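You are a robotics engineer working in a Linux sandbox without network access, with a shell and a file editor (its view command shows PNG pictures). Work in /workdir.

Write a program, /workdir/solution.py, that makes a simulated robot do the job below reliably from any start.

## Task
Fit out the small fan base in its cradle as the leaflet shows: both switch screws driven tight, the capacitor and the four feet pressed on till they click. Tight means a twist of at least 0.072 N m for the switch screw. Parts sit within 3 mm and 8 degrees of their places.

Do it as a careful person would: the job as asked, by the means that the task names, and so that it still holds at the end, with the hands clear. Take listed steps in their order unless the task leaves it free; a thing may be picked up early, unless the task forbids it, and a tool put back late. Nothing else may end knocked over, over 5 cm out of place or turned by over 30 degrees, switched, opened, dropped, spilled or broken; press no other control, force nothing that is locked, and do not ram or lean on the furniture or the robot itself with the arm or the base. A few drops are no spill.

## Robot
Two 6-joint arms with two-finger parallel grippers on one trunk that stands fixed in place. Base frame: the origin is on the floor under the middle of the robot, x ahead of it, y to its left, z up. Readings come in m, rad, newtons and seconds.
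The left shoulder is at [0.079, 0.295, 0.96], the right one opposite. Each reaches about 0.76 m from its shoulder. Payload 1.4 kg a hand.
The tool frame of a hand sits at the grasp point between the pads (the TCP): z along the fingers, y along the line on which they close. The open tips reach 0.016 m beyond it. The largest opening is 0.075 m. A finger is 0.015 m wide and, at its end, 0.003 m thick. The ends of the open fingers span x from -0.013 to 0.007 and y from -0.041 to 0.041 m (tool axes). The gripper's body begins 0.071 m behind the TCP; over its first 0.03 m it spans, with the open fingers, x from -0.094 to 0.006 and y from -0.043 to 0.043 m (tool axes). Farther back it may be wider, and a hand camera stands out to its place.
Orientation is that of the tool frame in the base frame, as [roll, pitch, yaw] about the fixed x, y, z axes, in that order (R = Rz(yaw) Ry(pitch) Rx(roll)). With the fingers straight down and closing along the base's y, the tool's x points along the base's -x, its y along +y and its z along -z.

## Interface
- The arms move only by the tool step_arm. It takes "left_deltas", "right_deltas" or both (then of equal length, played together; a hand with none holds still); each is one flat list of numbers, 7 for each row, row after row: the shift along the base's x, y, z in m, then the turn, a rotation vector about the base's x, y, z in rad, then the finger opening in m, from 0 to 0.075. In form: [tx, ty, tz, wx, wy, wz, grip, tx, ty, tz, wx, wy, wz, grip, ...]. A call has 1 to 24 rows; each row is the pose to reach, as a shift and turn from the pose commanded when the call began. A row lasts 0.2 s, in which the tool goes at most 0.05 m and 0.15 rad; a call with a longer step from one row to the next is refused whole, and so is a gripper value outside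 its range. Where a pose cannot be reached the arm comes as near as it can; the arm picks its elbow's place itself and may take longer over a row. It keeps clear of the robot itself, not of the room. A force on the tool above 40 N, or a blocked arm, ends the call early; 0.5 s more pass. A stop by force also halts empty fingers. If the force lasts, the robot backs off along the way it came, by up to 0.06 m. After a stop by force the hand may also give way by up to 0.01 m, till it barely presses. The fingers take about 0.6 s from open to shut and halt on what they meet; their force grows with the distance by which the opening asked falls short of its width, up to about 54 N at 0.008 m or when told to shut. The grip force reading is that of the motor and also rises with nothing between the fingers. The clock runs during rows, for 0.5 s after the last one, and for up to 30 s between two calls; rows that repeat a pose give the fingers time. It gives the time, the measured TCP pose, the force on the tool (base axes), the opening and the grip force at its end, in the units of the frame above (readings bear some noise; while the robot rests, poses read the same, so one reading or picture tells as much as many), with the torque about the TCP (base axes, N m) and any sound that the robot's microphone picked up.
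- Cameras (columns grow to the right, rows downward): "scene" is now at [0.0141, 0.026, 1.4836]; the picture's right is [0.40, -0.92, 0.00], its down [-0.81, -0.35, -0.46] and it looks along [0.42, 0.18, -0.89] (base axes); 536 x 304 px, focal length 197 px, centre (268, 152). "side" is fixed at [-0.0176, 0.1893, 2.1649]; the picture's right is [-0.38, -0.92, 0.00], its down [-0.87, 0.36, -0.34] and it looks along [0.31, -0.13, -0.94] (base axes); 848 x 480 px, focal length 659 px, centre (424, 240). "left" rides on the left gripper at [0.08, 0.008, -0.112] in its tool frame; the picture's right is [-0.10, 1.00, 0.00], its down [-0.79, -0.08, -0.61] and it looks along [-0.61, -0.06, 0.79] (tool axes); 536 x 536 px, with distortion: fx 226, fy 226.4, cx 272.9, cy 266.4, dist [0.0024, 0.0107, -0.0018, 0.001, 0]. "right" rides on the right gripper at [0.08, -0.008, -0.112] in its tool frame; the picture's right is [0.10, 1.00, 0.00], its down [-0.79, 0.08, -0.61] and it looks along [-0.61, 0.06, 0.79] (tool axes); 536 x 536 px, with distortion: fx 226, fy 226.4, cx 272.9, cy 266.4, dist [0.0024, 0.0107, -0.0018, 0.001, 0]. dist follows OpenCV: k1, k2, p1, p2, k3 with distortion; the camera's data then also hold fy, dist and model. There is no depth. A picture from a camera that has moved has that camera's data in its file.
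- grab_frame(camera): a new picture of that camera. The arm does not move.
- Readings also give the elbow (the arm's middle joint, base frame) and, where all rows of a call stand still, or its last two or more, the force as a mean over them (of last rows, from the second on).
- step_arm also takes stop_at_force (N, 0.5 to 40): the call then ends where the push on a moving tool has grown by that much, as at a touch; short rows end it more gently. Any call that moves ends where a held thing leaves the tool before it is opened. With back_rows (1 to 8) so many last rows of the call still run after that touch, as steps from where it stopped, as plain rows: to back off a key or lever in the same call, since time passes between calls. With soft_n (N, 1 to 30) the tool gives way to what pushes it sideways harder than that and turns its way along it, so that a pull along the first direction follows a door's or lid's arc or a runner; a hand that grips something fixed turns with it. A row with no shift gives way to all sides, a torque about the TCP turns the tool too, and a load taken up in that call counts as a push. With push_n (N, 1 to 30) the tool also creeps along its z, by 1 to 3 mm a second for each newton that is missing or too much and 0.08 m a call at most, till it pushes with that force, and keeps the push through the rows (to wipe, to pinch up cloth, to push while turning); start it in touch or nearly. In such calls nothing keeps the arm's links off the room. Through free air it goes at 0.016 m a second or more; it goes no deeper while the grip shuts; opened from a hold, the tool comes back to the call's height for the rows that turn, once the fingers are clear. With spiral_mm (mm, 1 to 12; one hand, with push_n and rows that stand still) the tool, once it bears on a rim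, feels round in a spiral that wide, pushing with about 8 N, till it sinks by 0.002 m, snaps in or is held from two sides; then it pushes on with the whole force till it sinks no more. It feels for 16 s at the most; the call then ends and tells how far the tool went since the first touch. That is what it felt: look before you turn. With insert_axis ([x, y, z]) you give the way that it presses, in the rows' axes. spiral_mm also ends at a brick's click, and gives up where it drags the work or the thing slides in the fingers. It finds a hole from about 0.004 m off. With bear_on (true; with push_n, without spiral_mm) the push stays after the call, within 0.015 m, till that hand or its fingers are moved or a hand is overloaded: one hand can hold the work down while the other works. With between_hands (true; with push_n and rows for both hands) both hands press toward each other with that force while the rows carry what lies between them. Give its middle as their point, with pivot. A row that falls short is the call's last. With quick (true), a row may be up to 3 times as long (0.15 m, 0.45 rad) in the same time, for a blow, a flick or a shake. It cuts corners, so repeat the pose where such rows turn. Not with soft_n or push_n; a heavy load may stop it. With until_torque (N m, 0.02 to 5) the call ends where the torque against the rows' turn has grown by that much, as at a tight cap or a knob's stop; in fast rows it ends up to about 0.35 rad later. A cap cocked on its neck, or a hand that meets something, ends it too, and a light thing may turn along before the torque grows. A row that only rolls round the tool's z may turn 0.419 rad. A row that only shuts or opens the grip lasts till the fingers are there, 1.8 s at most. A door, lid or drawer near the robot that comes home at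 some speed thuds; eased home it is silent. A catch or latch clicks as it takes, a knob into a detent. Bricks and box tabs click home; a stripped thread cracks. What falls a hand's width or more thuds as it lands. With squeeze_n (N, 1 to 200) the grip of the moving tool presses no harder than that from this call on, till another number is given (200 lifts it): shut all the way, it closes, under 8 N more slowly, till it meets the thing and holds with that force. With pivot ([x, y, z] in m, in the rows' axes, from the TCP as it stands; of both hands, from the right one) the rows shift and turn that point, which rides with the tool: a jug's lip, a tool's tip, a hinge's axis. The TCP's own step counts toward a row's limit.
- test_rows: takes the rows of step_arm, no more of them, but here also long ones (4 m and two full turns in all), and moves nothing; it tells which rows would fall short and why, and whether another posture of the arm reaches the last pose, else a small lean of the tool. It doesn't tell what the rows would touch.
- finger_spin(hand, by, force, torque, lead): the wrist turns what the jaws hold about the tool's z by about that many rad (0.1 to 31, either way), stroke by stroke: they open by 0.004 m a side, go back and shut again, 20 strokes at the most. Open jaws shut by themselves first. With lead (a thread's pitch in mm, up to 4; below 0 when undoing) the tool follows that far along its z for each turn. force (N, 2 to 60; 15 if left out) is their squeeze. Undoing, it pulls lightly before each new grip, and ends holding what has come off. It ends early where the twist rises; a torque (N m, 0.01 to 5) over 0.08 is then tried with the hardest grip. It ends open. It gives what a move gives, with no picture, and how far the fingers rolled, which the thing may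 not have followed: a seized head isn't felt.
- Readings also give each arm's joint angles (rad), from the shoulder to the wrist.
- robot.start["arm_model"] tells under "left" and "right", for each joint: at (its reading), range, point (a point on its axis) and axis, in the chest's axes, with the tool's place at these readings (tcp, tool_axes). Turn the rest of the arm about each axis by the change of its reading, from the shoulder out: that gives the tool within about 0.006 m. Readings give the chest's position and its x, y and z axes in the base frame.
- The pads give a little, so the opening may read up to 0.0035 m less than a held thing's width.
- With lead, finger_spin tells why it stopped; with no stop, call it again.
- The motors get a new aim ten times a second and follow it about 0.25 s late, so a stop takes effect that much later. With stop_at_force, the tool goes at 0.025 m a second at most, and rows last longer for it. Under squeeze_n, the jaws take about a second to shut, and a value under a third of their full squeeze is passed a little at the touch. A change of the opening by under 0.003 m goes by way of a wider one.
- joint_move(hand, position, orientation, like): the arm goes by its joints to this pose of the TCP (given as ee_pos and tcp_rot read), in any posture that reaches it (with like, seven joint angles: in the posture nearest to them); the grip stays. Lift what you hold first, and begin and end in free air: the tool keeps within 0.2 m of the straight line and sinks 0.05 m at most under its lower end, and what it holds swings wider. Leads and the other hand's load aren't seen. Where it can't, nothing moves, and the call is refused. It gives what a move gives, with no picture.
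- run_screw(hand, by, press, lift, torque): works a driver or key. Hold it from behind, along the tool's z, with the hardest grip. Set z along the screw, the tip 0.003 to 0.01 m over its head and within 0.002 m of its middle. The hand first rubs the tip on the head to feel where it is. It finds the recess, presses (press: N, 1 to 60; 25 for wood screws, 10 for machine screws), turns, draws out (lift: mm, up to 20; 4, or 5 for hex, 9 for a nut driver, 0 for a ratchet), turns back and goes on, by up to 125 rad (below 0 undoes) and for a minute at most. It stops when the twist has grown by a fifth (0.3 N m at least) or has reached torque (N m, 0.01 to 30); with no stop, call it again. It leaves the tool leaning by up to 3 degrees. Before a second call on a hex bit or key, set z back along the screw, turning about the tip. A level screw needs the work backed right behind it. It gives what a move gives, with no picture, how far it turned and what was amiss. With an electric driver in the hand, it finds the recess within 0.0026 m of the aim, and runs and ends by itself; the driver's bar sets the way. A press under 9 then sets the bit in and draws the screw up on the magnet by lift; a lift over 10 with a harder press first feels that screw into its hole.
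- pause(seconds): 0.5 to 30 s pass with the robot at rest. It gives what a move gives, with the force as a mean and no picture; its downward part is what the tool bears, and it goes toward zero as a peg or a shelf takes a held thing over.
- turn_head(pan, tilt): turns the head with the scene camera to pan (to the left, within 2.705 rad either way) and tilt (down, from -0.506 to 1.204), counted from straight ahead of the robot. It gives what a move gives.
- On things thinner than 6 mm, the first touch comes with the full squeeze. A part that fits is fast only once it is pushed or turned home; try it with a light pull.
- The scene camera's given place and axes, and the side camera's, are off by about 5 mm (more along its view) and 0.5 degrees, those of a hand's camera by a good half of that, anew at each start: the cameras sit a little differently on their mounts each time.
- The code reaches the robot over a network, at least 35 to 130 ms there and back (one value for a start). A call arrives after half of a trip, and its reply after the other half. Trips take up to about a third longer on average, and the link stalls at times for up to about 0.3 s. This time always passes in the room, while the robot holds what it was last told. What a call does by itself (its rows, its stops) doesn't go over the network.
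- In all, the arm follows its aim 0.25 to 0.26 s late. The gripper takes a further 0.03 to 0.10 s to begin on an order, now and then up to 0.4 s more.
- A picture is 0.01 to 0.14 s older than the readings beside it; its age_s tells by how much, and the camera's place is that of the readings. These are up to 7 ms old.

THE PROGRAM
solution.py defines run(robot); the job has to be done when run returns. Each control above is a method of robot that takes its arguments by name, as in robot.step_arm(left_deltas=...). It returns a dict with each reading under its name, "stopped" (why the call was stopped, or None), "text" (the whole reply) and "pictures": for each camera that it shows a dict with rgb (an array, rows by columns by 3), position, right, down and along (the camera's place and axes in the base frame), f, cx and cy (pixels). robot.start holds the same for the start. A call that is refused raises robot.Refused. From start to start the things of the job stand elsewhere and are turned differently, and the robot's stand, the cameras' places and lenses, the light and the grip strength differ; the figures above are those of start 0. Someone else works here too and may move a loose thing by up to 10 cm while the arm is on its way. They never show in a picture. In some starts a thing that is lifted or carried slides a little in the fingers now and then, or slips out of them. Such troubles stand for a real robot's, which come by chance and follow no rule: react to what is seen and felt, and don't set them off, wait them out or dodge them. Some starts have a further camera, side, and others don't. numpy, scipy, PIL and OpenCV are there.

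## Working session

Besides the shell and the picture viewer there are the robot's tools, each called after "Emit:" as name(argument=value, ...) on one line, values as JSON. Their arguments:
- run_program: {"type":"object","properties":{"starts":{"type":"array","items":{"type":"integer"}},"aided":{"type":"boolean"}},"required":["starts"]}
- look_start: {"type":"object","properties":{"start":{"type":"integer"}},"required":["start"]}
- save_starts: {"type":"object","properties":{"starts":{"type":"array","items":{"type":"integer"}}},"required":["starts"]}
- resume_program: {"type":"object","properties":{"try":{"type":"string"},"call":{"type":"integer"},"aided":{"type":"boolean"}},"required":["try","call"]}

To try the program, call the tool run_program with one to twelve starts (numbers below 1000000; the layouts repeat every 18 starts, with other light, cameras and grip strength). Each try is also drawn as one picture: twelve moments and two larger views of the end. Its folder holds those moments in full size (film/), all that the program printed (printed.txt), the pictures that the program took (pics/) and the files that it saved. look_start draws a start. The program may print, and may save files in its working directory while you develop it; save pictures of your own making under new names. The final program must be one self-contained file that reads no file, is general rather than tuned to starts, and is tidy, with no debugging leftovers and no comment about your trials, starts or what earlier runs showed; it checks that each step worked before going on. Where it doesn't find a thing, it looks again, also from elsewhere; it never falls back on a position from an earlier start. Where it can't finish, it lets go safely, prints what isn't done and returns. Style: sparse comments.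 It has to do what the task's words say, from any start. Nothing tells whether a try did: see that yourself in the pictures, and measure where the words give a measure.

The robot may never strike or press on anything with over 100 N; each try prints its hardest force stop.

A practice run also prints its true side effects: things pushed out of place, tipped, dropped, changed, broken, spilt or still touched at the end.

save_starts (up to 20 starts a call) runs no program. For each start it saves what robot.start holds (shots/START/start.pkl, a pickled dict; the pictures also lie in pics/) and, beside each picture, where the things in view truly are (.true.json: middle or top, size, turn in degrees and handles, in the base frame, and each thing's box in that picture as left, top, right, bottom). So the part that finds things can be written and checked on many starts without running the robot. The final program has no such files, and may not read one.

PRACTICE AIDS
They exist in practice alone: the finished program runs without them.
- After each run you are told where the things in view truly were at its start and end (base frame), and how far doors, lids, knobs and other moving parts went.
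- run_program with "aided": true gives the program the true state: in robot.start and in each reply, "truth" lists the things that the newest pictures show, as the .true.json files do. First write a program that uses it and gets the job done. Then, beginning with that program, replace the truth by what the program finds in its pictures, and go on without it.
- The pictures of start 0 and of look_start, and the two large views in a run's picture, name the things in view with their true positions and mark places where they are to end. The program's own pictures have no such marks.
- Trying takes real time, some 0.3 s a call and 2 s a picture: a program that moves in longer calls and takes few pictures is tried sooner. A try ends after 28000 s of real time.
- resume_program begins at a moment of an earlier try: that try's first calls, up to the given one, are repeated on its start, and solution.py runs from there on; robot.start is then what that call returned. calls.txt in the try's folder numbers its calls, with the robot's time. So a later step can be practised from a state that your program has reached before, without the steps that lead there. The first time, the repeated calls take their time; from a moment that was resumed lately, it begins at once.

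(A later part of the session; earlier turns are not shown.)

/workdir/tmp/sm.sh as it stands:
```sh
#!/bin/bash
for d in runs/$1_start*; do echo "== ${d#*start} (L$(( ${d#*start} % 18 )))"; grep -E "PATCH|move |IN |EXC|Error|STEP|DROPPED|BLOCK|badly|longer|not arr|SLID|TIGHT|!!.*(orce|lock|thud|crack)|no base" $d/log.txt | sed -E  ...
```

```bash
cd /workdir; tmp/sm.sh 029 | cut -c1-1500
```

```text
== 36 (L0)
45 no base in truth; 45 move switch left 0.3 tilt 12; 84 IN switch 0; 88 STEP 4; 88 move screw right 2.7 tilt 56rough; 121 move screw right 4.9 tilt 57rough; 165 move screw right 5.8 tilt 57rough; 210 !! step_arm stopped in row 3 (right hand): the force on the tool passe; 217 move screw right 8.0 tilt 58rough; 225 not arrived [ -25.5 54.6 -265.8 256.8 -54.7 -21.5]; 228 move screw right 11.2 tilt 62rough; 287 move screw right 12.7 tilt 58rough; 289 grip no longer fits; 289 move screw right 12.3 tilt 59rough; 291 grip no longer fits; 291 move screw right 15.0 tilt 71rough; 291 EXC Traceback (most recent call last):; ValueError: iterable argument is empty; 291 STEP 5; 291 EXC ose))), key=lambda p: sum(costs[i][k] for k, i in enumerate(p)) + ; IndexError: index out of range; 291 STEP 6; 291 move plate left 1.8 tilt 17; 317 move plate left 5.1 tilt 46; 327 move plate left 6.8 tilt 17; 337 move plate left 5.1 tilt 12; 364 move plate left 9.6 tilt 57; 384 move plate left 6.6 tilt 35; 386 grip no longer fits; 386 move plate left 11.0 tilt 16; 406 move plate left 5.7 tilt 29; 408 grip no longer fits; 408 move plate left 2.2 tilt 31rough; 409 EXC on.py", line 820, in follow; 409 STEP 11; 410 EXC on.py", line 820, in follow; 
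== 37 (L1)
49 PATCH driver [ 58. -280. 71.] -86.0 1 had [(array([ 61.9, -272.8, 71.9; 49 move yellow key left 1.8 tilt 6; 90 IN yellow key 0; 94 STEP 2; 94 move grommet left 2.4 tilt 31rough; 143 move grommet left 4.2 tilt 3606666666666666667; 172 IN grommet 0; 176 STEP 10; 176 move plate left 1.0 tilt 13; 207 IN plate 0; 211 STEP 11; 211 move foot left 2.0 tilt 30; 241 SLID share 0.81 was 0.51 n 64 [-0.4 -0.1 1.6 -0.8 68.5 0.5]; 296 SLID share 0.83 was 0.50 n 66 [-0. -0.1 1. -1.1 12.2 0.8]; 308 IN foot 4; 312 STEP 12; 312 move foot left 3.0 tilt 36; 340 SLID share 0.84 was 0.53 n 62 [ 0.2 -0. 0.7 0.7 7.2 -0.5]; 361 !! step_arm stopped in row 3 (left hand): the arm was blocked (hand on; 384 !! step_arm stopped in row 3 (left hand): the arm was blocked (hand on; 385 !! step_arm stopped in row 6 (left hand): the arm was blocked (hand on; 410 !! step_arm stopped in row 3 (left hand): the arm was blocked (hand on; 411 !! step_arm stopped in row 6 (left hand): the arm was blocked (hand on; 442 !! step_arm stopped in row 3 (left hand): the arm was blocked (hand on; 443 !! step_arm stopped in row 6 (left hand): the arm was blocked (hand on; 488 !! step_arm stopped in row 3 (left hand): the arm was blocked (hand on; 489 !! step_arm stopped in row 6 (left hand): the arm was blocked (hand on; 506 !! step_arm stopped in row 3 (left hand): the arm was blocked (hand on; 507 !! step_arm stopped in row 6 (left hand): the arm was blocked (hand on; 526 !! step_arm stopped in row 3 (left hand): the arm w
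== 39 (L3)
54 not arrived [-272.5 -232.2 193.9 18.4 -12.7 450.4]; 56 not arrived [-272.4 -235. 198.8 16. -14. 449.9]; 58 not arrived [-274. -280.5 335.4 -185.7 44.7 12.7]; 60 not arrived [-272.5 -280.3 335.4 -185.9 45. 12.3]; 62 not arrived [-351.5 -79.3 12.9 -47.7 -39.7 513.9]; 64 not arrived [-350.8 -79.1 12.8 -47.6 -37.7 513.9]; 66 not arrived [-352.3 34.3 -270.8 415.6 -12.8 276.1]; 68 not arrived [-350.9 34.3 -269.9 415.4 -13.1 274.9]; 70 not arrived [-463.4 -207.5 182.1 -3.1 -249.5 -239.3]; 72 not arrived [-463.4 -207.5 182.1 -3.1 -249.5 -239.3]; 74 not arrived [ -75.1 -148.4 31. 333.7 276.6 -1965.4]; 76 not arrived [ -74.9 -147. 28.8 334.6 276.7 -1946.7]; 79 not arrived [ 0.5 231.6 -712.7 731.4 229.5 -2729.5]; 81 not arrived [ 2.4 235.8 -729.5 736.7 227.3 -2712. ]; 83 not arrived [-507.2 169.1 -474.7 381. -348.9 67.8]; 85 not arrived [-507.2 169. -474.6 381. -348.6 69.4]; 87 not arrived [-320.2 136.8 -347.9 436.3 -142. 147.5]; 89 not arrived [-320.2 136.8 -347.9 436.3 -142. 147.5]; 92 PATCH foot [103. -64. 12.] 57.0 0 had [(array([-196.5, -101. , 12.1]),; 92 move foot left 6.7 tilt 35rough; 165 move foot left 6.8 tilt 33rough; 219 move foot left 8.1 tilt 33rough; 226 grip no longer fits; 226 move foot left 8.4 tilt 35rough; 283 STEP B; 283 move plate left 0.4 tilt 16; 335 SLID share 0.84 was 0.49 n 180 [ -1. -0.2 1.6 -15. 17.9 -2.8]; 360 IN plate 2; 364 STEP 11; 364 move foot right 9.0 tilt 58rough; 421 move foot left 7.5 tilt 28rough; 431 grip no longer fits; 431 move foot left 9
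== 40 (L4)
41 move red key left 2.3 tilt 32rough; 83 move red key left 0.3 tilt 6; 112 IN red key 0; 116 STEP 0; 116 move white key left 0.3 tilt 12; 141 IN white key 0; 145 STEP 1; 145 move yellow key right 5.4 tilt 37rough; 166 EXC the right arm does not get where it is sent; 167 STEP 2; 167 move blue key left 0.3 tilt 12; 196 IN blue key 0; 200 STEP 3; 200 move switch left 0.3 tilt 12; 251 IN switch 0; 255 STEP 4; 
== 41 (L5)
49 move terminal right 3.8 tilt 55rough; 52 grip no longer fits; 52 move terminal right 4.2 tilt 55rough; 54 grip no longer fits; 54 move terminal right 4.8 tilt 55rough; 85 !! step_arm stopped in row 3 (right hand): the force on the tool passe; 106 move terminal left 2.7 tilt 36; 169 IN terminal 1; 173 STEP 8; 173 move weight right 7.0 tilt 42 0 0.0; 203 move weight left 2.6 tilt 36; 255 IN weight 0; 259 STEP 9; 259 move grommet left 9.2 tilt 12 0 0.0; 304 move grommet left 7.3 tilt 481; 362 IN grommet 1; 366 STEP 10; 366 move plate left 3.5 tilt 43; 378 move plate left 7.4 tilt 38; 390 move plate left 11.3 tilt 55; 421 move plate left 8.8 tilt 26; 433 move plate left 2.2 tilt 5rough; 434 EXC on.py", line 820, in follow; 434 STEP 11; 434 move foot left 3.3 tilt 42; 472 SLID share 0.79 was 0.44 n 82 [ 0.2 -0.1 1.5 -3.9 61.2 3. ]; 515 IN foot 1; 519 STEP 12; 
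== 43 (L7)
58 PATCH plate [ 18. 257. 18.] -104.0 0 had [(array([ 25.9, 259.4, 25. ]); 58 PATCH foot [ 69. -153. 8.] 56.0 58 had [(array([-160.6, -222.6, 12.2]); 58 move foot right 3.1 tilt 59rough; 98 move foot right 4.9 tilt 58rough; 100 grip no longer fits; 100 move foot right 5.4 tilt 59rough; 128 move foot right 6.0 tilt 61rough; 129 not arrived [ -9.7 -42.3 -61.9 97.2 -53. 21.8]; 170 move foot right 2.5 tilt 36rough; 203 move foot right 2.4 tilt 33rough; 226 move foot left 2.7 tilt 45rough; 257 move foot right 3.1 tilt 47rough; 286 STEP B; 286 move plate left 2.2 tilt 30; 300 move plate left 5.7 tilt 29 0 0.0; 331 SLID share 0.79 was 0.15 n 162 [ -1.5 -0.3 3.4 -13.7 -39.2 -7.4]; 341 move plate left 2.2 tilt 30; 345 move plate left 5.0 tilt 6 0 0.0; 359 move plate left 7.3 tilt 43; 369 move plate left 9.0 tilt 7 0 0.0; 377 move plate left 11.4 tilt 36; 387 move plate left 9.0 tilt 12; 408 move plate left 2.3 tilt 30rough; 409 EXC on.py", line 820, in follow; 409 STEP 11; 409 move foot right 7.3 tilt 60rough; 410 EXC on.py", line 820, in follow; 410 STEP 12; 410 EXC ose))), key=lambda p: sum(costs[i][k] for k, i in enumerate(p)) + ; IndexError: index out of range; 410 STEP 13; 410 EXC ose))), key=lambda p: sum(costs[i][k] for k, i in enumerate(p)) + ; IndexError: index out of range; 410 STEP 14; 410 EXC ose))), key=lambda p: sum(costs[i][k] for k, i in enumerate(p)) + ; IndexError: index out of range; 410 STEP 15; 411 EXC on.py", line 820, in follow; 
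== 46 (L10)
46 PATCH foot [ -61. -130. 12.] 137.0 180 had [(array([-126.7, -271.4, 12; 46 move red key left 7.0 tilt 30; 80 IN red key 0; 84 STEP 0; 84 move white key left 2.0 tilt 30; 101 not arrived [ 1.5 -61.4 11.2 10.2 -0.8 -7.1]; 106 SLID share 0.84 was 0.42 n 31 [ 4.6 0.2 4.1 14.8 -156.6 -1.4]; 114 SLID share 0.83 was 0.48 n 76 [ -2.8 0.2 -2.4 10.5 128.7 5.5]; 141 IN white key 1; 145 STEP 1; 145 move yellow key right 4.0 tilt 12 0 0.0; 162 move yellow key left 2.2 tilt 30; 203 IN yellow key 1; 207 STEP 2; 207 move blue key left 7.3 tilt 30; 219 move blue key left 7.6 tilt 30; 264 IN blue key 1; 268 STEP 3; 268 move switch left 7.5 tilt 54; 285 held badly; 299 move switch left 7.5 tilt 54; 320 held badly; 329 move switch left 7.5 tilt 54; 348 held badly; 357 move switch left 7.5 tilt 54; 434 IN switch 2; 438 STEP 4; 438 move grommet left 7.0 tilt 481; 482 IN grommet 0; 486 STEP 10; 
== 49 (L13)
47 PATCH screw [107. -47. 8.] -166.0 0 had [(array([ -82.5, -341.1, 7.9]); 47 move yellow key left 3.1 tilt 41rough; 92 move yellow key left 1.4 tilt 24; 117 IN yellow key 0; 121 STEP 2; 121 move switch left 2.2 tilt 24; 154 IN switch 0; 158 STEP 4; 158 move screw left 15.9 tilt 55rough; 227 move screw left 14.1 tilt 47rough; 233 grip no longer fits; 233 move screw left 15.0 tilt 48rough; 310 move screw left 16.8 tilt 47rough; 385 move screw left 19.3 tilt 55rough; 464 move screw left 17.3 tilt 48rough; 539 move screw left 19.3 tilt 47rough; 628 move screw left 19.9 tilt 54rough; 663 EXC the screw is not to be found; 663 STEP 5; 663 EXC File "solution.py", line 2670, in steps; ValueError: Input operand 0 does not have enough dimensions (has 0, gufunc core wi; 663 STEP 6; 663 move weight right 2.8 tilt 47rough; 665 not arrived [-3. 58.8 13. 1.3 -7.2 -9.4]; 668 grip no longer fits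; 668 move weight right 4.9 tilt 49rough; 672 move weight right 4.3 tilt 47rough; 674 grip no longer fits; 674 move weight right 6.6 tilt 49rough; 679 !! step_arm stopped in row 3 (right hand): the force on the tool passe; 697 move weight right 8.7 tilt 48rough; 708 move weight right 6.6 tilt 58rough; 714 !! step_arm stopped in row 10 (right hand): the force on the tool pass; 714 not arrived [ -85.1 104.7 -88.2 -69.5 -220.3 567.4]; 723 not arrived [-124.8 247.5 -344.9 -151.1 -321.5 -192.5]; 744 move weight right 8.4 tilt 58rough; 754 move weight right 9.3 tilt 57rough; 786 move weight right 12.3 tilt 5
== 51 (L15)
49 move capacitor left 2.1 tilt 30; 78 IN capacitor 0; 82 STEP 7; 82 move terminal left 1.5 tilt 24; 106 IN terminal 0; 110 STEP 8; 110 move weight left 7.2 tilt 40rough; 158 move weight left 9.0 tilt 40rough; 202 move weight left 9.7 tilt 41rough; 244 move weight left 11.2 tilt 37rough; 293 move weight left 12.8 tilt 42rough; 350 move weight left 12.0 tilt 48rough; 417 move weight left 14.0 tilt 37rough; 483 move weight left 10.8 tilt 25rough; 550 move weight left 12.3 tilt 35rough; 553 grip no longer fits; 553 move weight left 12.1 tilt 39rough; 555 grip no longer fits; 555 move weight left 13.3 tilt 56rough; 623 move weight left 14.8 tilt 42rough; 679 EXC the weight does not go in; 679 STEP 9; 679 move plate left 3.0 tilt 30; 714 SLID share 0.81 was 0.17 n 227 [-1.3 -0. 2.2 -4.1 13.1 -3.1]; 755 IN plate 2; 759 STEP 11; 759 move foot left 3.4 tilt 42; 796 SLID share 0.89 was 0.56 n 65 [ 0.2 0. 0.9 -3.6 20.2 3.3]; 802 IN foot 0; 806 STEP 12; 806 move foot right 4.2 tilt 48; 875 IN foot 1; 879 STEP 13; 
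== 53 (L17)
48 PATCH screw [ -90. -127. 3.] -170.0 78 had [(array([-129.9, 127.7, 8. ; 48 move switch left 1.8 tilt 24; 64 SLID share 0.90 was 0.43 n 175 [-0.8 -0.1 -0. 11.5 54.7 -2.5]; 80 IN switch 0; 84 STEP 4; 84 move screw left 1.3 tilt 0; 107 move screw left 2.4 tilt 6; 127 move screw left 2.9 tilt 0; 133 move screw left 3.6 tilt 34; 154 move screw left 7.7 tilt 16; 160 move screw left 7.5 tilt 52; 210 move screw right 3.8 tilt 17rough; 254 move screw right 8.3 tilt 38 0 0.0; 274 move screw left 9.0 tilt 44 0 0.0; 301 move screw left 1.1 tilt 0; 343 IN screw 0; 347 STEP 5; 347 move screw right 10.2 tilt 44 0 0.0; 373 move screw right 2.4 tilt 24; 551 IN screw 5; 555 STEP 6; 765 STEP D; 
== 56 (L2)
40 move switch left 0.3 tilt 12; 62 IN switch 0; 66 STEP 4; 66 move screw left 1.0 tilt 0; 108 IN screw 0; 112 STEP 5; 112 move screw left 1.1 tilt 0; 379 move screw left 1.0 tilt 0; 413 IN screw 0; 417 STEP 6; 953 TIGHT 25; 954 not arrived [-27.1 8.7 5. 218.1 139.3 -93. ]; 1140 EXC a switch screw is not tight; 1142 !! step_arm heard: thud, thud; 1142 STEP F; 
== 60 (L6)
45 move switch left 0.3 tilt 12; 71 IN switch 0; 75 STEP 4; 75 move screw left 2.7 tilt 30; 83 move screw left 3.8 tilt 30; 95 move screw left 6.6 tilt 30; 186 IN screw 3; 190 STEP 5; 190 move screw right 2.5 tilt 24; 217 move screw right 1.7 tilt 0; 243 EXC Traceback (most recent call last):; ValueError: domain error; 243 STEP 6; 760 TIGHT 24; 970 EXC a switch screw is not tight; 972 !! step_arm heard: thud, thud; 972 STEP F; 
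```

```bash
cd /workdir; cat src/find.py
```

```text
# ---------------------------------------------------------------- finding the parts

COMPASS = np.array([[math.cos(a), math.sin(a)] for a in np.arange(16) * math.pi / 8])
FAMILY = {GREY: (GREY, BENCH), RED: (RED,), YELLOW: (YELLOW,), BLUE: (BLUE,), GREEN: (GREEN, MAT), WOOD: (WOOD,)}
BENCH_TOP = np.array([(x, y, 0) for x in np.arange(-0.18, 0.14, 0.008) for y in np.arange(-0.32, 0.32, 0.008)])
USUALLY_AT = {'plate': (0, 0.3, 0), 'driver': (0.1, -0.3, 0)}


def paint(view, mask, shape, T, value=1):
    M = inv(view.T) @ T
    for corners in shape.corners:
        X = apply(M, corners)
        if (X[:, 2] > 0.005).sum() > 2:
            uv = view.pixels(X[X[:, 2] > 0.005])
            cv2.fillConvexPoly(mask, cv2.convexHull(np.round(uv * 8).astype(np.int32)), value, shift=3)
    return mask


def grown(mask, by):
    return cv2.dilate(mask.astype(np.uint8), cv2.getStructuringElement(cv2.MORPH_ELLIPSE, (2 * by + 1,) * 2)) > 0


def sort_colours(bench, view):
    """Gives the view a colour name for each pixel, its shade against the bench, and a mask of what stands out."""
    top = apply(bench.base, BENCH_TOP)
    top = top[view.inside(view.project(top)) & (apply(inv(view.T), top)[:, 2] > 0.02)]
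    L = np.log(view.img + 6)
    hue = np.stack([L[..., 0] - L[..., 1], L[..., 2] - L[..., 1]], -1)
    arm, (x, y) = view.arm, np.round(view.project(top[~view.hidden(top)])).astype(int).T
    bare = hue[y, x][(L[y, x, 1] > 3.8) & (np.linalg.norm(hue[y, x] - arm.tint, axis=1) < arm.tint_doubt)]
    if len(bare) > 60:
        arm.tint, arm.tint_doubt = np.median(bare, 0), 0.1
    tint = arm.tint
    view.colour = np.array([cdist(row - tint, HUES, 'sqeuclidean').argmin(1) for row in hue], np.uint8)
    light, plain = L[::4, ::4, 1], (view.colour[::4, ::4] == BENCH) & (L[::4, ::4, 1] > 3.6)
    weight = plain
    for _ in range(2):
        share = cv2.GaussianBlur(weight.astype(np.float32), (0, 0), 7)
        level = (cv2.GaussianBlur(light * weight, (0, 0), 7) + 5e-3) / (share + 1e-3)
        weight = plain & (abs(light - level) < 0.2)
    view.shade = (L[..., 1] - cv2.resize(level, L.shape[1::-1])).astype(np.float16)
    view.odd = (view.colour != BENCH) | (view.shade < -0.6) | (view.shade > 0.22)


class Blob:
    def __init__(self, view, pixels, unsure):
        reach = pixels @ COMPASS.T
        ends = pixels[reach.argmax(0)]
        self.reach, self.middle = reach.max(0) + 0.4, pixels.mean(0)
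        self.sure = ~unsure[ends[:, 1], ends[:, 0]]
        self.shade = float(np.median(view.shade[pixels[:, 1], pixels[:, 0]]))


def blobs(view, colour, hidden):
    mask = view.odd & np.isin(view.colour, FAMILY[colour]) & ~hidden
    others = view.odd & ~mask & ~hidden & (cv2.erode(view.odd.astype(np.uint8), np.ones((5, 5))) > 0)
    strong = np.isin(view.colour, (RED, YELLOW, BLUE, TEAL, GREEN, WOOD)) & others
    strong = cv2.morphologyEx(strong.astype(np.uint8), cv2.MORPH_OPEN, np.ones((4, 4)))
    if colour == GREY:
        mask &= ~grown(strong & (view.colour != WOOD), 2)
    unsure = grown(hidden, 2) | (grown(strong, 3) if colour == GREY else False) | (grown(others, 2) if colour == WOOD else False)
    unsure[:3], unsure[-3:], unsure[:, :3], unsure[:, -3:] = True, True, True, True
    solid = cv2.morphologyEx(mask.astype(np.uint8), cv2.MORPH_CLOSE, np.ones((3, 3)))
    if colour != GREY:
        solid = cv2.morphologyEx(solid, cv2.MORPH_OPEN, np.ones((3, 3)))
    count, names, stats, _ = cv2.connectedComponentsWithStats(solid)
    for k in np.nonzero(stats[1:, 4] > 14)[0] + 1:
        x, y, w, h = stats[k, :4]
        yield Blob(view, np.argwhere(names[y:y + h, x:x + w] == k)[:, ::-1] + (x, y), unsure)


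def guesses(view, blob, kind, floor):
    """Ways the part could lie to cover the blob, as (misfit, rest, pose), the best first."""
    out = []
    if blob.sure.sum() < 9:
        return out
    for index, rest in enumerate(kind.rests):
        upright = abs(rest[2, 2]) > 0.99
        yaws = np.arange(0, 2 * math.pi / (len(kind.turns) if upright else 1) - 1e-6, math.pi / 12)
        turned_ = np.array([flat(0, 0, floor, a) @ rest for a in yaws])
        pts = kind.blob @ turned_[:, :3, :3].transpose(0, 2, 1) + turned_[:, None, :3, 3]
        level = (pts[0, :, 2].max() + pts[0, :, 2].min()) / 2
        middle, weight = np.tile(blob.middle, (len(yaws), 1)), blob.sure + 0.02
        solver = np.linalg.pinv(COMPASS * weight[:, None]) * weight
        for turn in range(3):
            at = view.on_level(middle, level) * (1, 1, 0)
            uv = view.project((pts + at[:, None]).reshape(-1, 3)).reshape(len(yaws), -1, 2)
            reach = (uv @ COMPASS.T).max(1)
            step = (blob.reach - reach) @ solver.T
            left = blob.reach - reach - step @ COMPASS.T
            left -= np.clip(np.average(left, 1, weight), -0.5, 0.5 if kind.colour == GREY else 1.2)[:, None]
            size = (reach[:, :8] + reach[:, 8:]).mean(1)
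            misfit = np.sqrt(np.mean(np.where(blob.sure, left, np.maximum(left, 0)) ** 2, 1) * 16 / blob.sure.sum()) / (size + 10)
            middle = middle + step
            if misfit.min() > 0.2:
                break
        at = view.on_level(middle, level) * (1, 1, 0)
        dips = np.nonzero((misfit <= np.roll(misfit, 1)) & (misfit <= np.roll(misfit, -1)) & (misfit < 0.085))[0]
        out += [(misfit[k], index, shifted(turned_[k], at[k])) for k in dips]
    return sorted(out, key=lambda g: g[0] + 0.012 * (g[1] > 0))


def lying(kind, T, slack=0.004, spin=0.2):
    """The stiffness of a pose on the bench, for fit_edges."""
    R = np.kron(np.eye(2), T[:3, :3])
    height, lean = kind.give
    stiff = R.T @ np.diag(1 / np.square([slack, slack, height * MM, lean, lean, spin])) @ R
    stiff[5, 5] += 1e6 * kind.round
    return stiff


class Sighting:
    def __init__(self, name, rest, T, score, view):
        self.name, self.rest, self.T, self.score, self.view = name, rest, T, score, view
        self.at = apply(T, KINDS[name].middle)
        self.weight = 1 / np.linalg.norm(self.at - view.T[:3, 3]) ** 2


def sightings(view, names, hidden, where, floor=TABLE):
    """The parts of these names that the picture may show at places which pass the test where."""
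    out = []
    for colour in {KINDS[name].colour for name in names}:
        for blob in blobs(view, colour, hidden):
            if view.rays(blob.middle)[0, 2] > -0.15 or not where(view.on_level(blob.middle, floor + 0.012)[0]):
                continue
            options = [(misfit + 0.012 * (rest > 0), name, rest, T) for name in names
                       if KINDS[name].colour == colour and KINDS[name].off_shade(blob.shade) < 0.35
                       for misfit, rest, T in guesses(view, blob, KINDS[name], floor)[:3]]
            options.sort(key=lambda o: o[0])
            for misfit, name, rest, T in options[:4]:
                if misfit < options[0][0] + 0.03:
                    kind = KINDS[name]
                    reaches = (8, 6, 4, 3, 2, 1.5) if kind.shape.ball[3] > 0.04 else (3, 2, 1.5, 1.5)
                    fit = fit_edges(kind.shape, T, [view], lying(kind, T), reaches)
                    score = fit.share - 7 * misfit - kind.off_shade(blob.shade) - 0.015 * (~blob.sure).sum()
                    out.append(Sighting(name, rest, fit.T, score, view))
                    out[-1].dbg = (fit.share, misfit, blob.shade, blob.sure.sum())
    return out


def plate_sightings(view, base, hidden):
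    """The plate is too large to show as a whole blob: its outline is slid over the picture as seen from above."""
    kind, step, size = KINDS['plate'], 0.004, (140, 270)
    pts = apply(base, np.indices((*size, 1)).reshape(3, -1).T * step + (-0.3, -0.54, 0.013))
    X = apply(inv(view.T), pts)
    uv = view.pixels(X)
    ok = view.inside(uv) & (X[:, 2] > 0.02) & (np.linalg.norm(X, axis=1) < 0.6)
    x, y = np.round(uv[ok]).astype(int).T
    field = np.zeros(len(pts), np.float32)
    field[ok] = np.where((view.colour[y, x] == GREY) & (view.shade[y, x] < -0.1), 1, -1) * ~hidden[y, x]
    if (field > 0).sum() < 800:
        return []
    cells, best = (np.indices((69, 69, 1)).reshape(3, -1).T - (34, 34, 0)) * step, (1.15, None)
    for yaw in np.radians(np.arange(0, 180, 6)):
        d = kind.shape.depth(cells @ rot(EZ * yaw) + EZ * 0.001)
        inner, ring = d < 0, (d > 0.002) & (d < 0.014)
        match = cv2.filter2D(field.reshape(size), -1, (inner / inner.sum() - ring / ring.sum()).reshape(69, 69), borderType=cv2.BORDER_CONSTANT)
        if match.max() > best[0]:
            best = match.max(), flat(*(pts[match.argmax()] - EZ * 0.003), yaw_of(base) + yaw)
    if best[1] is None:
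        return []
    fit = fit_edges(kind.shape, best[1], [view], lying(kind, best[1]), (8, 6, 5, 4, 3, 2, 1.5, 1.5))
    return [Sighting('plate', 0, fit.T, fit.share * best[0] / 1.7, view)]


def agree(seen, wanted):
    """Sort sightings into things, the best attested first. wanted: how many there are of each name."""
    wanted, found = dict(wanted), []
    seen = [s for s in seen if s.score > 0.2]
    while True:
        best = (0.0, None)
        for seed in seen:
            if wanted.get(seed.name, 0) > 0:
                near, votes = 0.006 + 0.1 * KINDS[seed.name].shape.ball[3], {}
                for s in seen:
                    if (s.name, s.rest) == (seed.name, seed.rest) and np.linalg.norm(s.at - seed.at) < near:
                        votes[s.view] = max(votes.get(s.view, 0), (s.score - 0.2) ** 2 * s.weight * (0.75 if s.rest else 1))
                merit = sum(votes.values()) + (seed.score - 0.2) ** 2 * seed.weight
                best = (merit, seed) if merit > best[0] else best
        merit, seed = best
        if seed is None:
            return found
        seed.merit = merit
        found.append(seed)
        wanted[seed.name] -= 1
        back, shape = inv(seed.T), KINDS[seed.name].shape
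        seen = [s for s in seen if shape.depth(apply(back, [s.at]))[0] > 0.006 or {s.name, seed.name} == {'driver', 'tool block'}]


class Clutter:
    """The space taken by whatever else stands on the bench, carved out of the pictures."""
    STEP, LOW, CELLS = 0.005, np.array([-0.32, -0.56, 0.003]), (104, 200, 20)

    def __init__(self, base, views, things):
        self.back = inv(base)
        cells = (*self.CELLS[:2], 10)
        pts = apply(base, np.indices(cells).reshape(3, -1).T * self.STEP + self.LOW)
        empty, filled, low = np.zeros(len(pts), bool), np.zeros(len(pts), int), np.arange(len(pts))
        for view, known in views:
            X = apply(inv(view.T), pts[low])
            uv = view.pixels(X)
            ok = view.inside(uv) & (X[:, 2] > 0.02) & (np.linalg.norm(X, axis=1) < 0.5)
            x, y = np.round(uv[ok]).astype(int).T
            odd = cv2.morphologyEx((view.odd & (view.colour != MAT)).astype(np.uint8), cv2.MORPH_OPEN, np.ones((3, 3))) > 0
            empty[low[ok]] |= ~grown(odd | known, 2)[y, x]
            filled[low[ok]] += (odd & ~known)[y, x]
            low = low[~empty[low]]
        solid = ndimage.binary_opening(((filled > 1) & ~empty).reshape(cells), np.ones((2, 2, 1)))
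        floor = pts[::cells[2]]
        taken = solid.any(2)
        for plate in (t for t in things if t.name == 'plate'):
            taken |= (plate.shape.depth(apply(inv(plate.T), floor) * (1, 1, 0)) < 0.01).reshape(taken.shape)
        self.floor = ndimage.distance_transform_edt(~taken).astype(np.float32) * self.STEP
        # among the parts of the job, what is left over is shadow or lies flat
        own = ConvexHull(np.vstack([apply(base, CRADLE.hull)] + [apply(t.T, t.shape.hull) for t in things])[:, :2]).equations
        solid[((floor[:, :2] @ own[:, :2].T + own[:, 2]).max(1) < 0.02).reshape(taken.shape)] = False
        solid = np.pad(solid, ((0, 0), (0, 0), (0, self.CELLS[2] - cells[2])))
        solid[0, 0, 0] = True
        self.field = ndimage.distance_transform_edt(~solid).astype(np.float32) * self.STEP - 0.002

    def distance(self, pts):
        cell = (apply(self.back, pts) - self.LOW) / self.STEP
        return ndimage.map_coordinates(self.field, cell.T, order=1, mode='nearest') + np.maximum(cell[:, 2] - self.CELLS[2], 0) * self.STEP

    def bare(self, pts):
        """How far round the points the bench top is bare."""
        return ndimage.map_coordinates(self.floor, ((apply(self.back, pts) - self.LOW) / self.STEP).T[:2], order=1, mode='nearest')


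def screened(bench, view, wide=False):
    """The pixels in which the robot, the fixtures or the known things may stand."""
    if not hasattr(view, 'odd'):
        sort_colours(bench, view)
    hands, rest, leaflet = np.zeros((3,) + view.odd.shape, np.uint8)
    paint(view, hands, hand_shape(round(view.gap / MM)), view.tool)
    paint(view, hands, hand_shape(round(view.beside[1] / MM)), view.beside[0])
    for shape, T in bench.solids():
        paint(view, leaflet if shape is LEAFLET else rest, shape, T)
    leaflet = grown(leaflet, 2) & ~np.isin(view.colour, (YELLOW, WOOD, BENCH))
    return grown(hands, 4) | leaflet | (grown(rest, 3) if wide else grown(rest & view.odd, 1))


def study(bench, view, names):
    def on_bench(p):
        x, y, _ = apply(inv(bench.base), p)
        return -0.35 < x < 0.3 and -0.55 < y < 0.45 and np.linalg.norm(p - view.T[:3, 3]) < 0.55

    bench.dress(view)
    view.hiders += [(BASE, bench.base, 0), (CRADLE, bench.base, 0)]
    hidden = screened(bench, view)
    seen = sightings(view, [name for name in names if name != 'plate'], hidden, on_bench)
    seen += plate_sightings(view, bench.base, hidden) if 'plate' in names else []
    vars(view).pop('img', None)
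    return seen


def glance(bench, target, distance, **how):
    """A picture of the point by the nearer free hand."""
    for arm in sorted(bench.arms, key=lambda a: np.linalg.norm(target - a.root)):
        if arm.load is None:
            if np.linalg.norm((bench.other(arm).tool()[:3, 3] - target)[:2]) < 0.25:
                bench.park(bench.other(arm))
            view = bench.look_at(arm, target, distance, **how)
            if view is not None:
                return view
    return None


def search(bench, wanted, views, near=None):
    """Find the wanted things: in the pictures at hand, by a closer look at what is in doubt, and by looking round."""
    seen = [s for view in views for s in study(bench, view, list(wanted))]
    spots = [(-0.16, y, 0) for y in (0, -0.25, 0.25)] + [(0.12, y, 0) for y in (0.1, -0.1, -0.3)] + [(0, 0.3, 0), (0, -0.3, 0)]
    spots, checked = list(apply(bench.base, spots)), []
    if near is not None:
        spots = [np.r_[near[:2] + 0.09 * d, TABLE] for d in [np.zeros(2), *COMPASS[2::4]]] + spots
    for _ in range(20):
        found = agree(seen, wanted)
        missing = [name for name in wanted if sum(s.name == name for s in found) < wanted[name] and 'block' not in name]
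        looks = [sum(np.linalg.norm(s.at - p) < 0.02 for p in checked) for s in found]
        doubtful = [(s, n) for s, n in zip(found, looks) if n < (s.merit < 12 and s.rest > 0) + (s.merit < 5 or s.rest > 0) and 'block' not in s.name]
        say('search', [(s.name, s.rest, round(float(s.merit), 1)) for s in found if s.merit < 9 or s.rest], 'missing', missing)
        if doubtful:
            s, n = doubtful[0]
            checked.append(s.at)
            view = glance(bench, s.at, 0.13 + 1.6 * KINDS[s.name].shape.ball[3], **({'spin': 1.1} if n else {}))
        elif missing and spots:
            k = min(range(len(spots)), key=lambda k: np.linalg.norm(spots[k] - apply(bench.base, USUALLY_AT[missing[0]]))) \
                if missing[0] in USUALLY_AT and near is None else 0
            view = glance(bench, spots.pop(k), 0.32 if 'plate' in missing else 0.24)
        else:
            break
        if view is not None:
            views.append(view)
            new = study(bench, view, list(wanted))
            if doubtful and not view.hidden(s.at[None])[0] and not any(np.linalg.norm(o.at - s.at) < 0.015 and o.score > 0.2 for o in new):
                seen = [o for o in seen if o.name != s.name or np.linalg.norm(o.at - s.at) > 0.015]
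            seen += new
    return agree(seen, wanted)


def recover(bench, thing, near):
    """Find a thing again that is not where it was."""
    thing.T = None
    found = search(bench, {thing.name: 1}, [], near)
    if not found:
        raise Trouble('the %s is not to be found' % thing.name)
    thing.T, thing.rest = found[0].T, found[0].rest


def survey(bench):
    """Calibrate both arms on the base, and find every part."""
    views = []
    for arm in bench.arms:
        arm.anchor()
        bench.park(arm)
    bench.find_base()
    for arm in bench.arms:
        own = []
        for spin, tilt, grip in ((0, 0.2, OPEN), (1.3, 0.2, 0.05), (-1.3, 0.2, 0.03), (0, 0.7, OPEN)):
            arm.grip = grip
            own.append(bench.look_at(arm, apply(bench.base, (0, 0, 0.06)), 0.24, spin=spin, tilt=tilt))
        arm.grip = 0.02
        spots = [(-0.16, 0.22, 0.24), (-0.17, 0, 0.24), (0.12, 0.06, 0.24), (0.02, 0.28, 0.32), (0.12, -0.12, 0.24)] if arm.side > 0 else \
            [(-0.17, -0.12, 0.24), (-0.14, -0.32, 0.24), (0.11, -0.3, 0.28), (0.1, -0.14, 0.24)]
        own += [bench.look_at(arm, apply(bench.base, (x, y, 0)), distance) for x, y, distance in spots]
        own = [view for view in own if view is not None]
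        arm.measure_mount(own)
        for view in own:
            vars(view).pop('img', None)
        views += own
        bench.park(arm)
    for _ in range(3):
        bench.rig.improve()
    bench.learning = False
    for s in search(bench, {name: NUMBER.get(name, 1) for name in KINDS}, views):
        bench.things.append(Thing(s.name, s.T, s.rest))
    bench.clutter = Clutter(bench.base, [(view, screened(bench, view, True)) for view in views], bench.things)
    bench.ceiling, bench.front = TABLE, min(apply(inv(bench.base), t.at)[0] for t in bench.things)
```

```bash
cd /workdir; awk '$1>=211 && $1<=420' runs/029_start37/log.txt | cut -c1-230
```

```text
211 270s check plate share 0.71 n 207 base 0.96 [ 0.   0.1  1.8  2.1 -0.9 -1. ] TRUE [2, 3, 0] tilt 0
211 270s STEP 11 real 77 s
211 270s CHECKPOINT 11
211 270s move foot left cost 2.0 tilt 30 None 0.0 
213 280s confirm foot share 0.96 presence 1.00 base 0.46 [ 7.1 -1.4  0.8]
217 284s take foot left q2 1.01 slack 24 room 12 off 0.9 n 0 [-0.8 -0.3 -0.5  7.1 -1.1 -3.2] gap 18.4 of 20.0 share 0.97 base 0.00
219 286s gauge share 0.95 n 76 base 0.55 [-0.4 -0.1 -0.1  1.4  0.3 -0.8]
233 298s  feel [ 7.2 24.8 12.8] xyz [-3.2 -3.1  7.3] base 0.60 TRUE [-7, 5, 11] tilt 2
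235 300s  feel [ 7.3 25.2 13.4] xyz [-3.2 -3.   7.4] base 0.59 TRUE [-7, 5, 11] tilt 2
241 304s SLID share 0.81 was 0.51 n 64 [-0.4 -0.1  1.6 -0.8 68.5  0.5]
253 313s  aim 1.5 n 8 q2 1.10 [ 1.1 -0.5 15.2] aside [0. 0.]
255 315s  dip [ 6.1 40.5 12.2] xyz [ 0.9  1.2 10.2] base 0.61 TRUE [2, 7, 11] tilt 2
257 317s  shaken [ 9.  -8.1  8.2] xyz [ 1.7  0.9 10.3] base 0.65 TRUE [3, 7, 11] tilt 5
258 317s  stuck [ 8.7 -8.1  8.5] xyz [ 1.7  1.  10.3] base 0.63 TRUE [3, 7, 11] tilt 5
264 322s  aim 0.8 n 2 q2 1.17 [ 0.3 -0.4 14.2] aside [0. 0.]
266 323s  dip [-0.1  6.4  3.9] xyz [-0.8 -0.2  9.4] base 0.48 TRUE [2, 5, 11] tilt 4
268 326s  shaken [-0.7  3.1  1.4] xyz [-0.1 -1.2  9.2] base 0.43 TRUE [3, 5, 11] tilt 4
270 328s  shaken [  1.2 -10.7   4.3] xyz [ 1.2 -0.8 10.4] base 0.60 TRUE [3, 5, 10] tilt 5
271 328s  stuck [  2.1 -10.1   5. ] xyz [ 1.2 -0.8 10.6] base 0.65 TRUE [3, 5, 10] tilt 5
277 332s  aim 0.8 n 2 q2 1.17 [ 0.  -0.1 15.2] aside [-0.46  0.19]
279 334s  dip [3.  8.5 1.6] xyz [-1.1  0.1 10.6] base 0.65 TRUE [1, 6, 11] tilt 3
281 336s  shaken [3.5 1.8 3.4] xyz [-1.   0.  10.6] base 0.64 TRUE [1, 5, 11] tilt 4
282 336s  stuck [3.6 2.  3.5] xyz [-1.   0.  10.7] base 0.64 TRUE [1, 5, 11] tilt 4
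292 343s  aim 0.7 n 4 q2 1.16 [ 1.3 -0.6 13.9] aside [ 0.5 -0.5]
294 345s  dip [0.1 2.2 0.3] xyz [-0.4  2.5 11.6] base 0.72 TRUE [3, 5, 11] tilt 4
296 348s SLID share 0.83 was 0.50 n 66 [-0.  -0.1  1.  -1.1 12.2  0.8]
296 348s  shaken [ 1.5 12.9 -1.1] xyz [ 0.3  2.2 11. ] base 0.77 TRUE [4, 5, 11] tilt 4
297 348s  stuck [ 2.2 14.2  0.3] xyz [ 0.1  2.3 11.2] base 0.81 TRUE [4, 5, 11] tilt 4
303 352s  aim 0.6 n 2 q2 1.17 [ 0.6  0.5 15. ] aside [-0.33  0.8 ]
305 353s  dip [-3.6 17.5 -7.4] xyz [-1.5  0.7  8.3] base 0.80 TRUE [3, 3, 7] tilt 4
307 356s  shaken [-2.9  9.  -8.9] xyz [-2.6  0.7  4.2] base 0.79 TRUE [1, 3, 3] tilt 4
308 357s   !! step_arm heard: snap
308 357s  push 6 [-3.3 -0.2 -0.8] 1
308 357s IN foot attempt 4
312 361s check foot share 0.80 n 55 base 0.81 [-0.1 -0.1 -1.2 -1.5 18.2  0. ] TRUE [1, 3, -1] tilt 0
312 361s STEP 12 real 226 s
312 361s CHECKPOINT 12
312 361s move foot left cost 3.0 tilt 36 None 0.0 
314 368s confirm foot share 0.97 presence 1.00 base 0.00 [ 5.7 -4.1  1.5]
318 372s take foot left q2 0.77 slack 24 room 12 off 1.0 n 0 [ 0.1  1.   0.3  0.9 -4.7  6.9] gap 18.4 of 20.0 share 0.93 base 0.00
320 373s gauge share 0.91 n 69 base 0.00 [-1.5 -0.3 -0.8 -2.3 -1.7  1.7]
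334 385s  feel [ 5.9  7.1 13.3] xyz [1.4 3.  8.6] base 0.87 TRUE [0, 9, 10] tilt 0
336 386s  feel [ 5.9  7.5 13.1] xyz [1.6 2.9 8.5] base 0.86 TRUE [0, 9, 10] tilt 0
340 389s SLID share 0.84 was 0.53 n 62 [ 0.2 -0.   0.7  0.7  7.2 -0.5]
354 398s  aim 1.0 n 8 q2 0.82 [ 1.1 -0.5 16. ] aside [0. 0.]
356 400s  dip [ -9.8  22.2 -13.8] xyz [ 0.3 -0.7  3.7] base 0.85 TRUE [2, 4, 4] tilt 1
357 401s  push 6 [-0.3 -0.9 -2. ] 0
358 402s  push 10 [ 0.8 -0.8 -3.7] 0
359 403s  push 14 [ 1.2 -0.2 -5.1] 0
360 405s  push 18 [ 0.5 -0.7 -6.6] 0
361 406s   !! step_arm stopped in row 3 (left hand): the arm was blocked (hand on something outside); the commanded pose is now the measured one
361 406s  push 22 [ 2.1 -1.1 -1. ] 0
362 406s  no click [ -7.5  21.6 -14.2] xyz [ 2.  -1.6 -0.3] base 0.83 TRUE [4, 3, 0] tilt 1
378 417s  aim 0.5 n 7 q2 0.87 [ 1.  -0.5 15.7] aside [0. 0.]
380 418s  dip [ -4.1  11.9 -13.2] xyz [ 0.24 -0.54  0.48] base 0.85 TRUE [2, 4, 1] tilt 1
381 419s  push 6 [ 0.5 -0.8 -2.1] 0
382 420s  push 10 [ 1.  -0.9 -3.3] 0
383 422s  push 14 [ 1.2 -0.5 -5. ] 0
384 423s   !! step_arm stopped in row 3 (left hand): the arm was blocked (hand on something outside); the commanded pose is now the measured one
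384 423s  push 18 [ 2.6 -0.9  0.5] 0
385 425s   !! step_arm stopped in row 6 (left hand): the arm was blocked (hand on something outside); the commanded pose is now the measured one
385 425s  push 22 [ 2.5 -1.  -0.5] 0
386 425s  no click [  0.1   3.6 -14.3] xyz [ 2.1 -1.4 -0.2] base 0.86 TRUE [4, 3, 0] tilt 1
404 437s  aim 0.4 n 8 q2 0.88 [ 0.4 -0.3 15.3] aside [-0.46  0.19]
406 438s  dip [ -0.3   8.  -17. ] xyz [ 0.22 -0.34  0.57] base 0.84 TRUE [2, 4, 1] tilt 1
407 440s  push 6 [ 0.2 -1.  -2.2] 0
408 441s  push 10 [ 1.1 -1.7 -3.5] 0
409 442s  push 14 [ 0.7 -1.5 -5.1] 0
410 443s   !! step_arm stopped in row 3 (left hand): the arm was blocked (hand on something outside); the commanded pose is now the measured one
410 443s  push 18 [ 2.3 -1.6  0.6] 0
411 445s   !! step_arm stopped in row 6 (left hand): the arm was blocked (hand on something outside); the commanded pose is now the measured one
411 445s  push 22 [ 2.3 -1.2  0.6] 0
412 445s  no click [  1.3  12.  -19. ] xyz [ 1.8 -1.1 -0. ] base 0.82 TRUE [4, 3, 0] tilt 0
```

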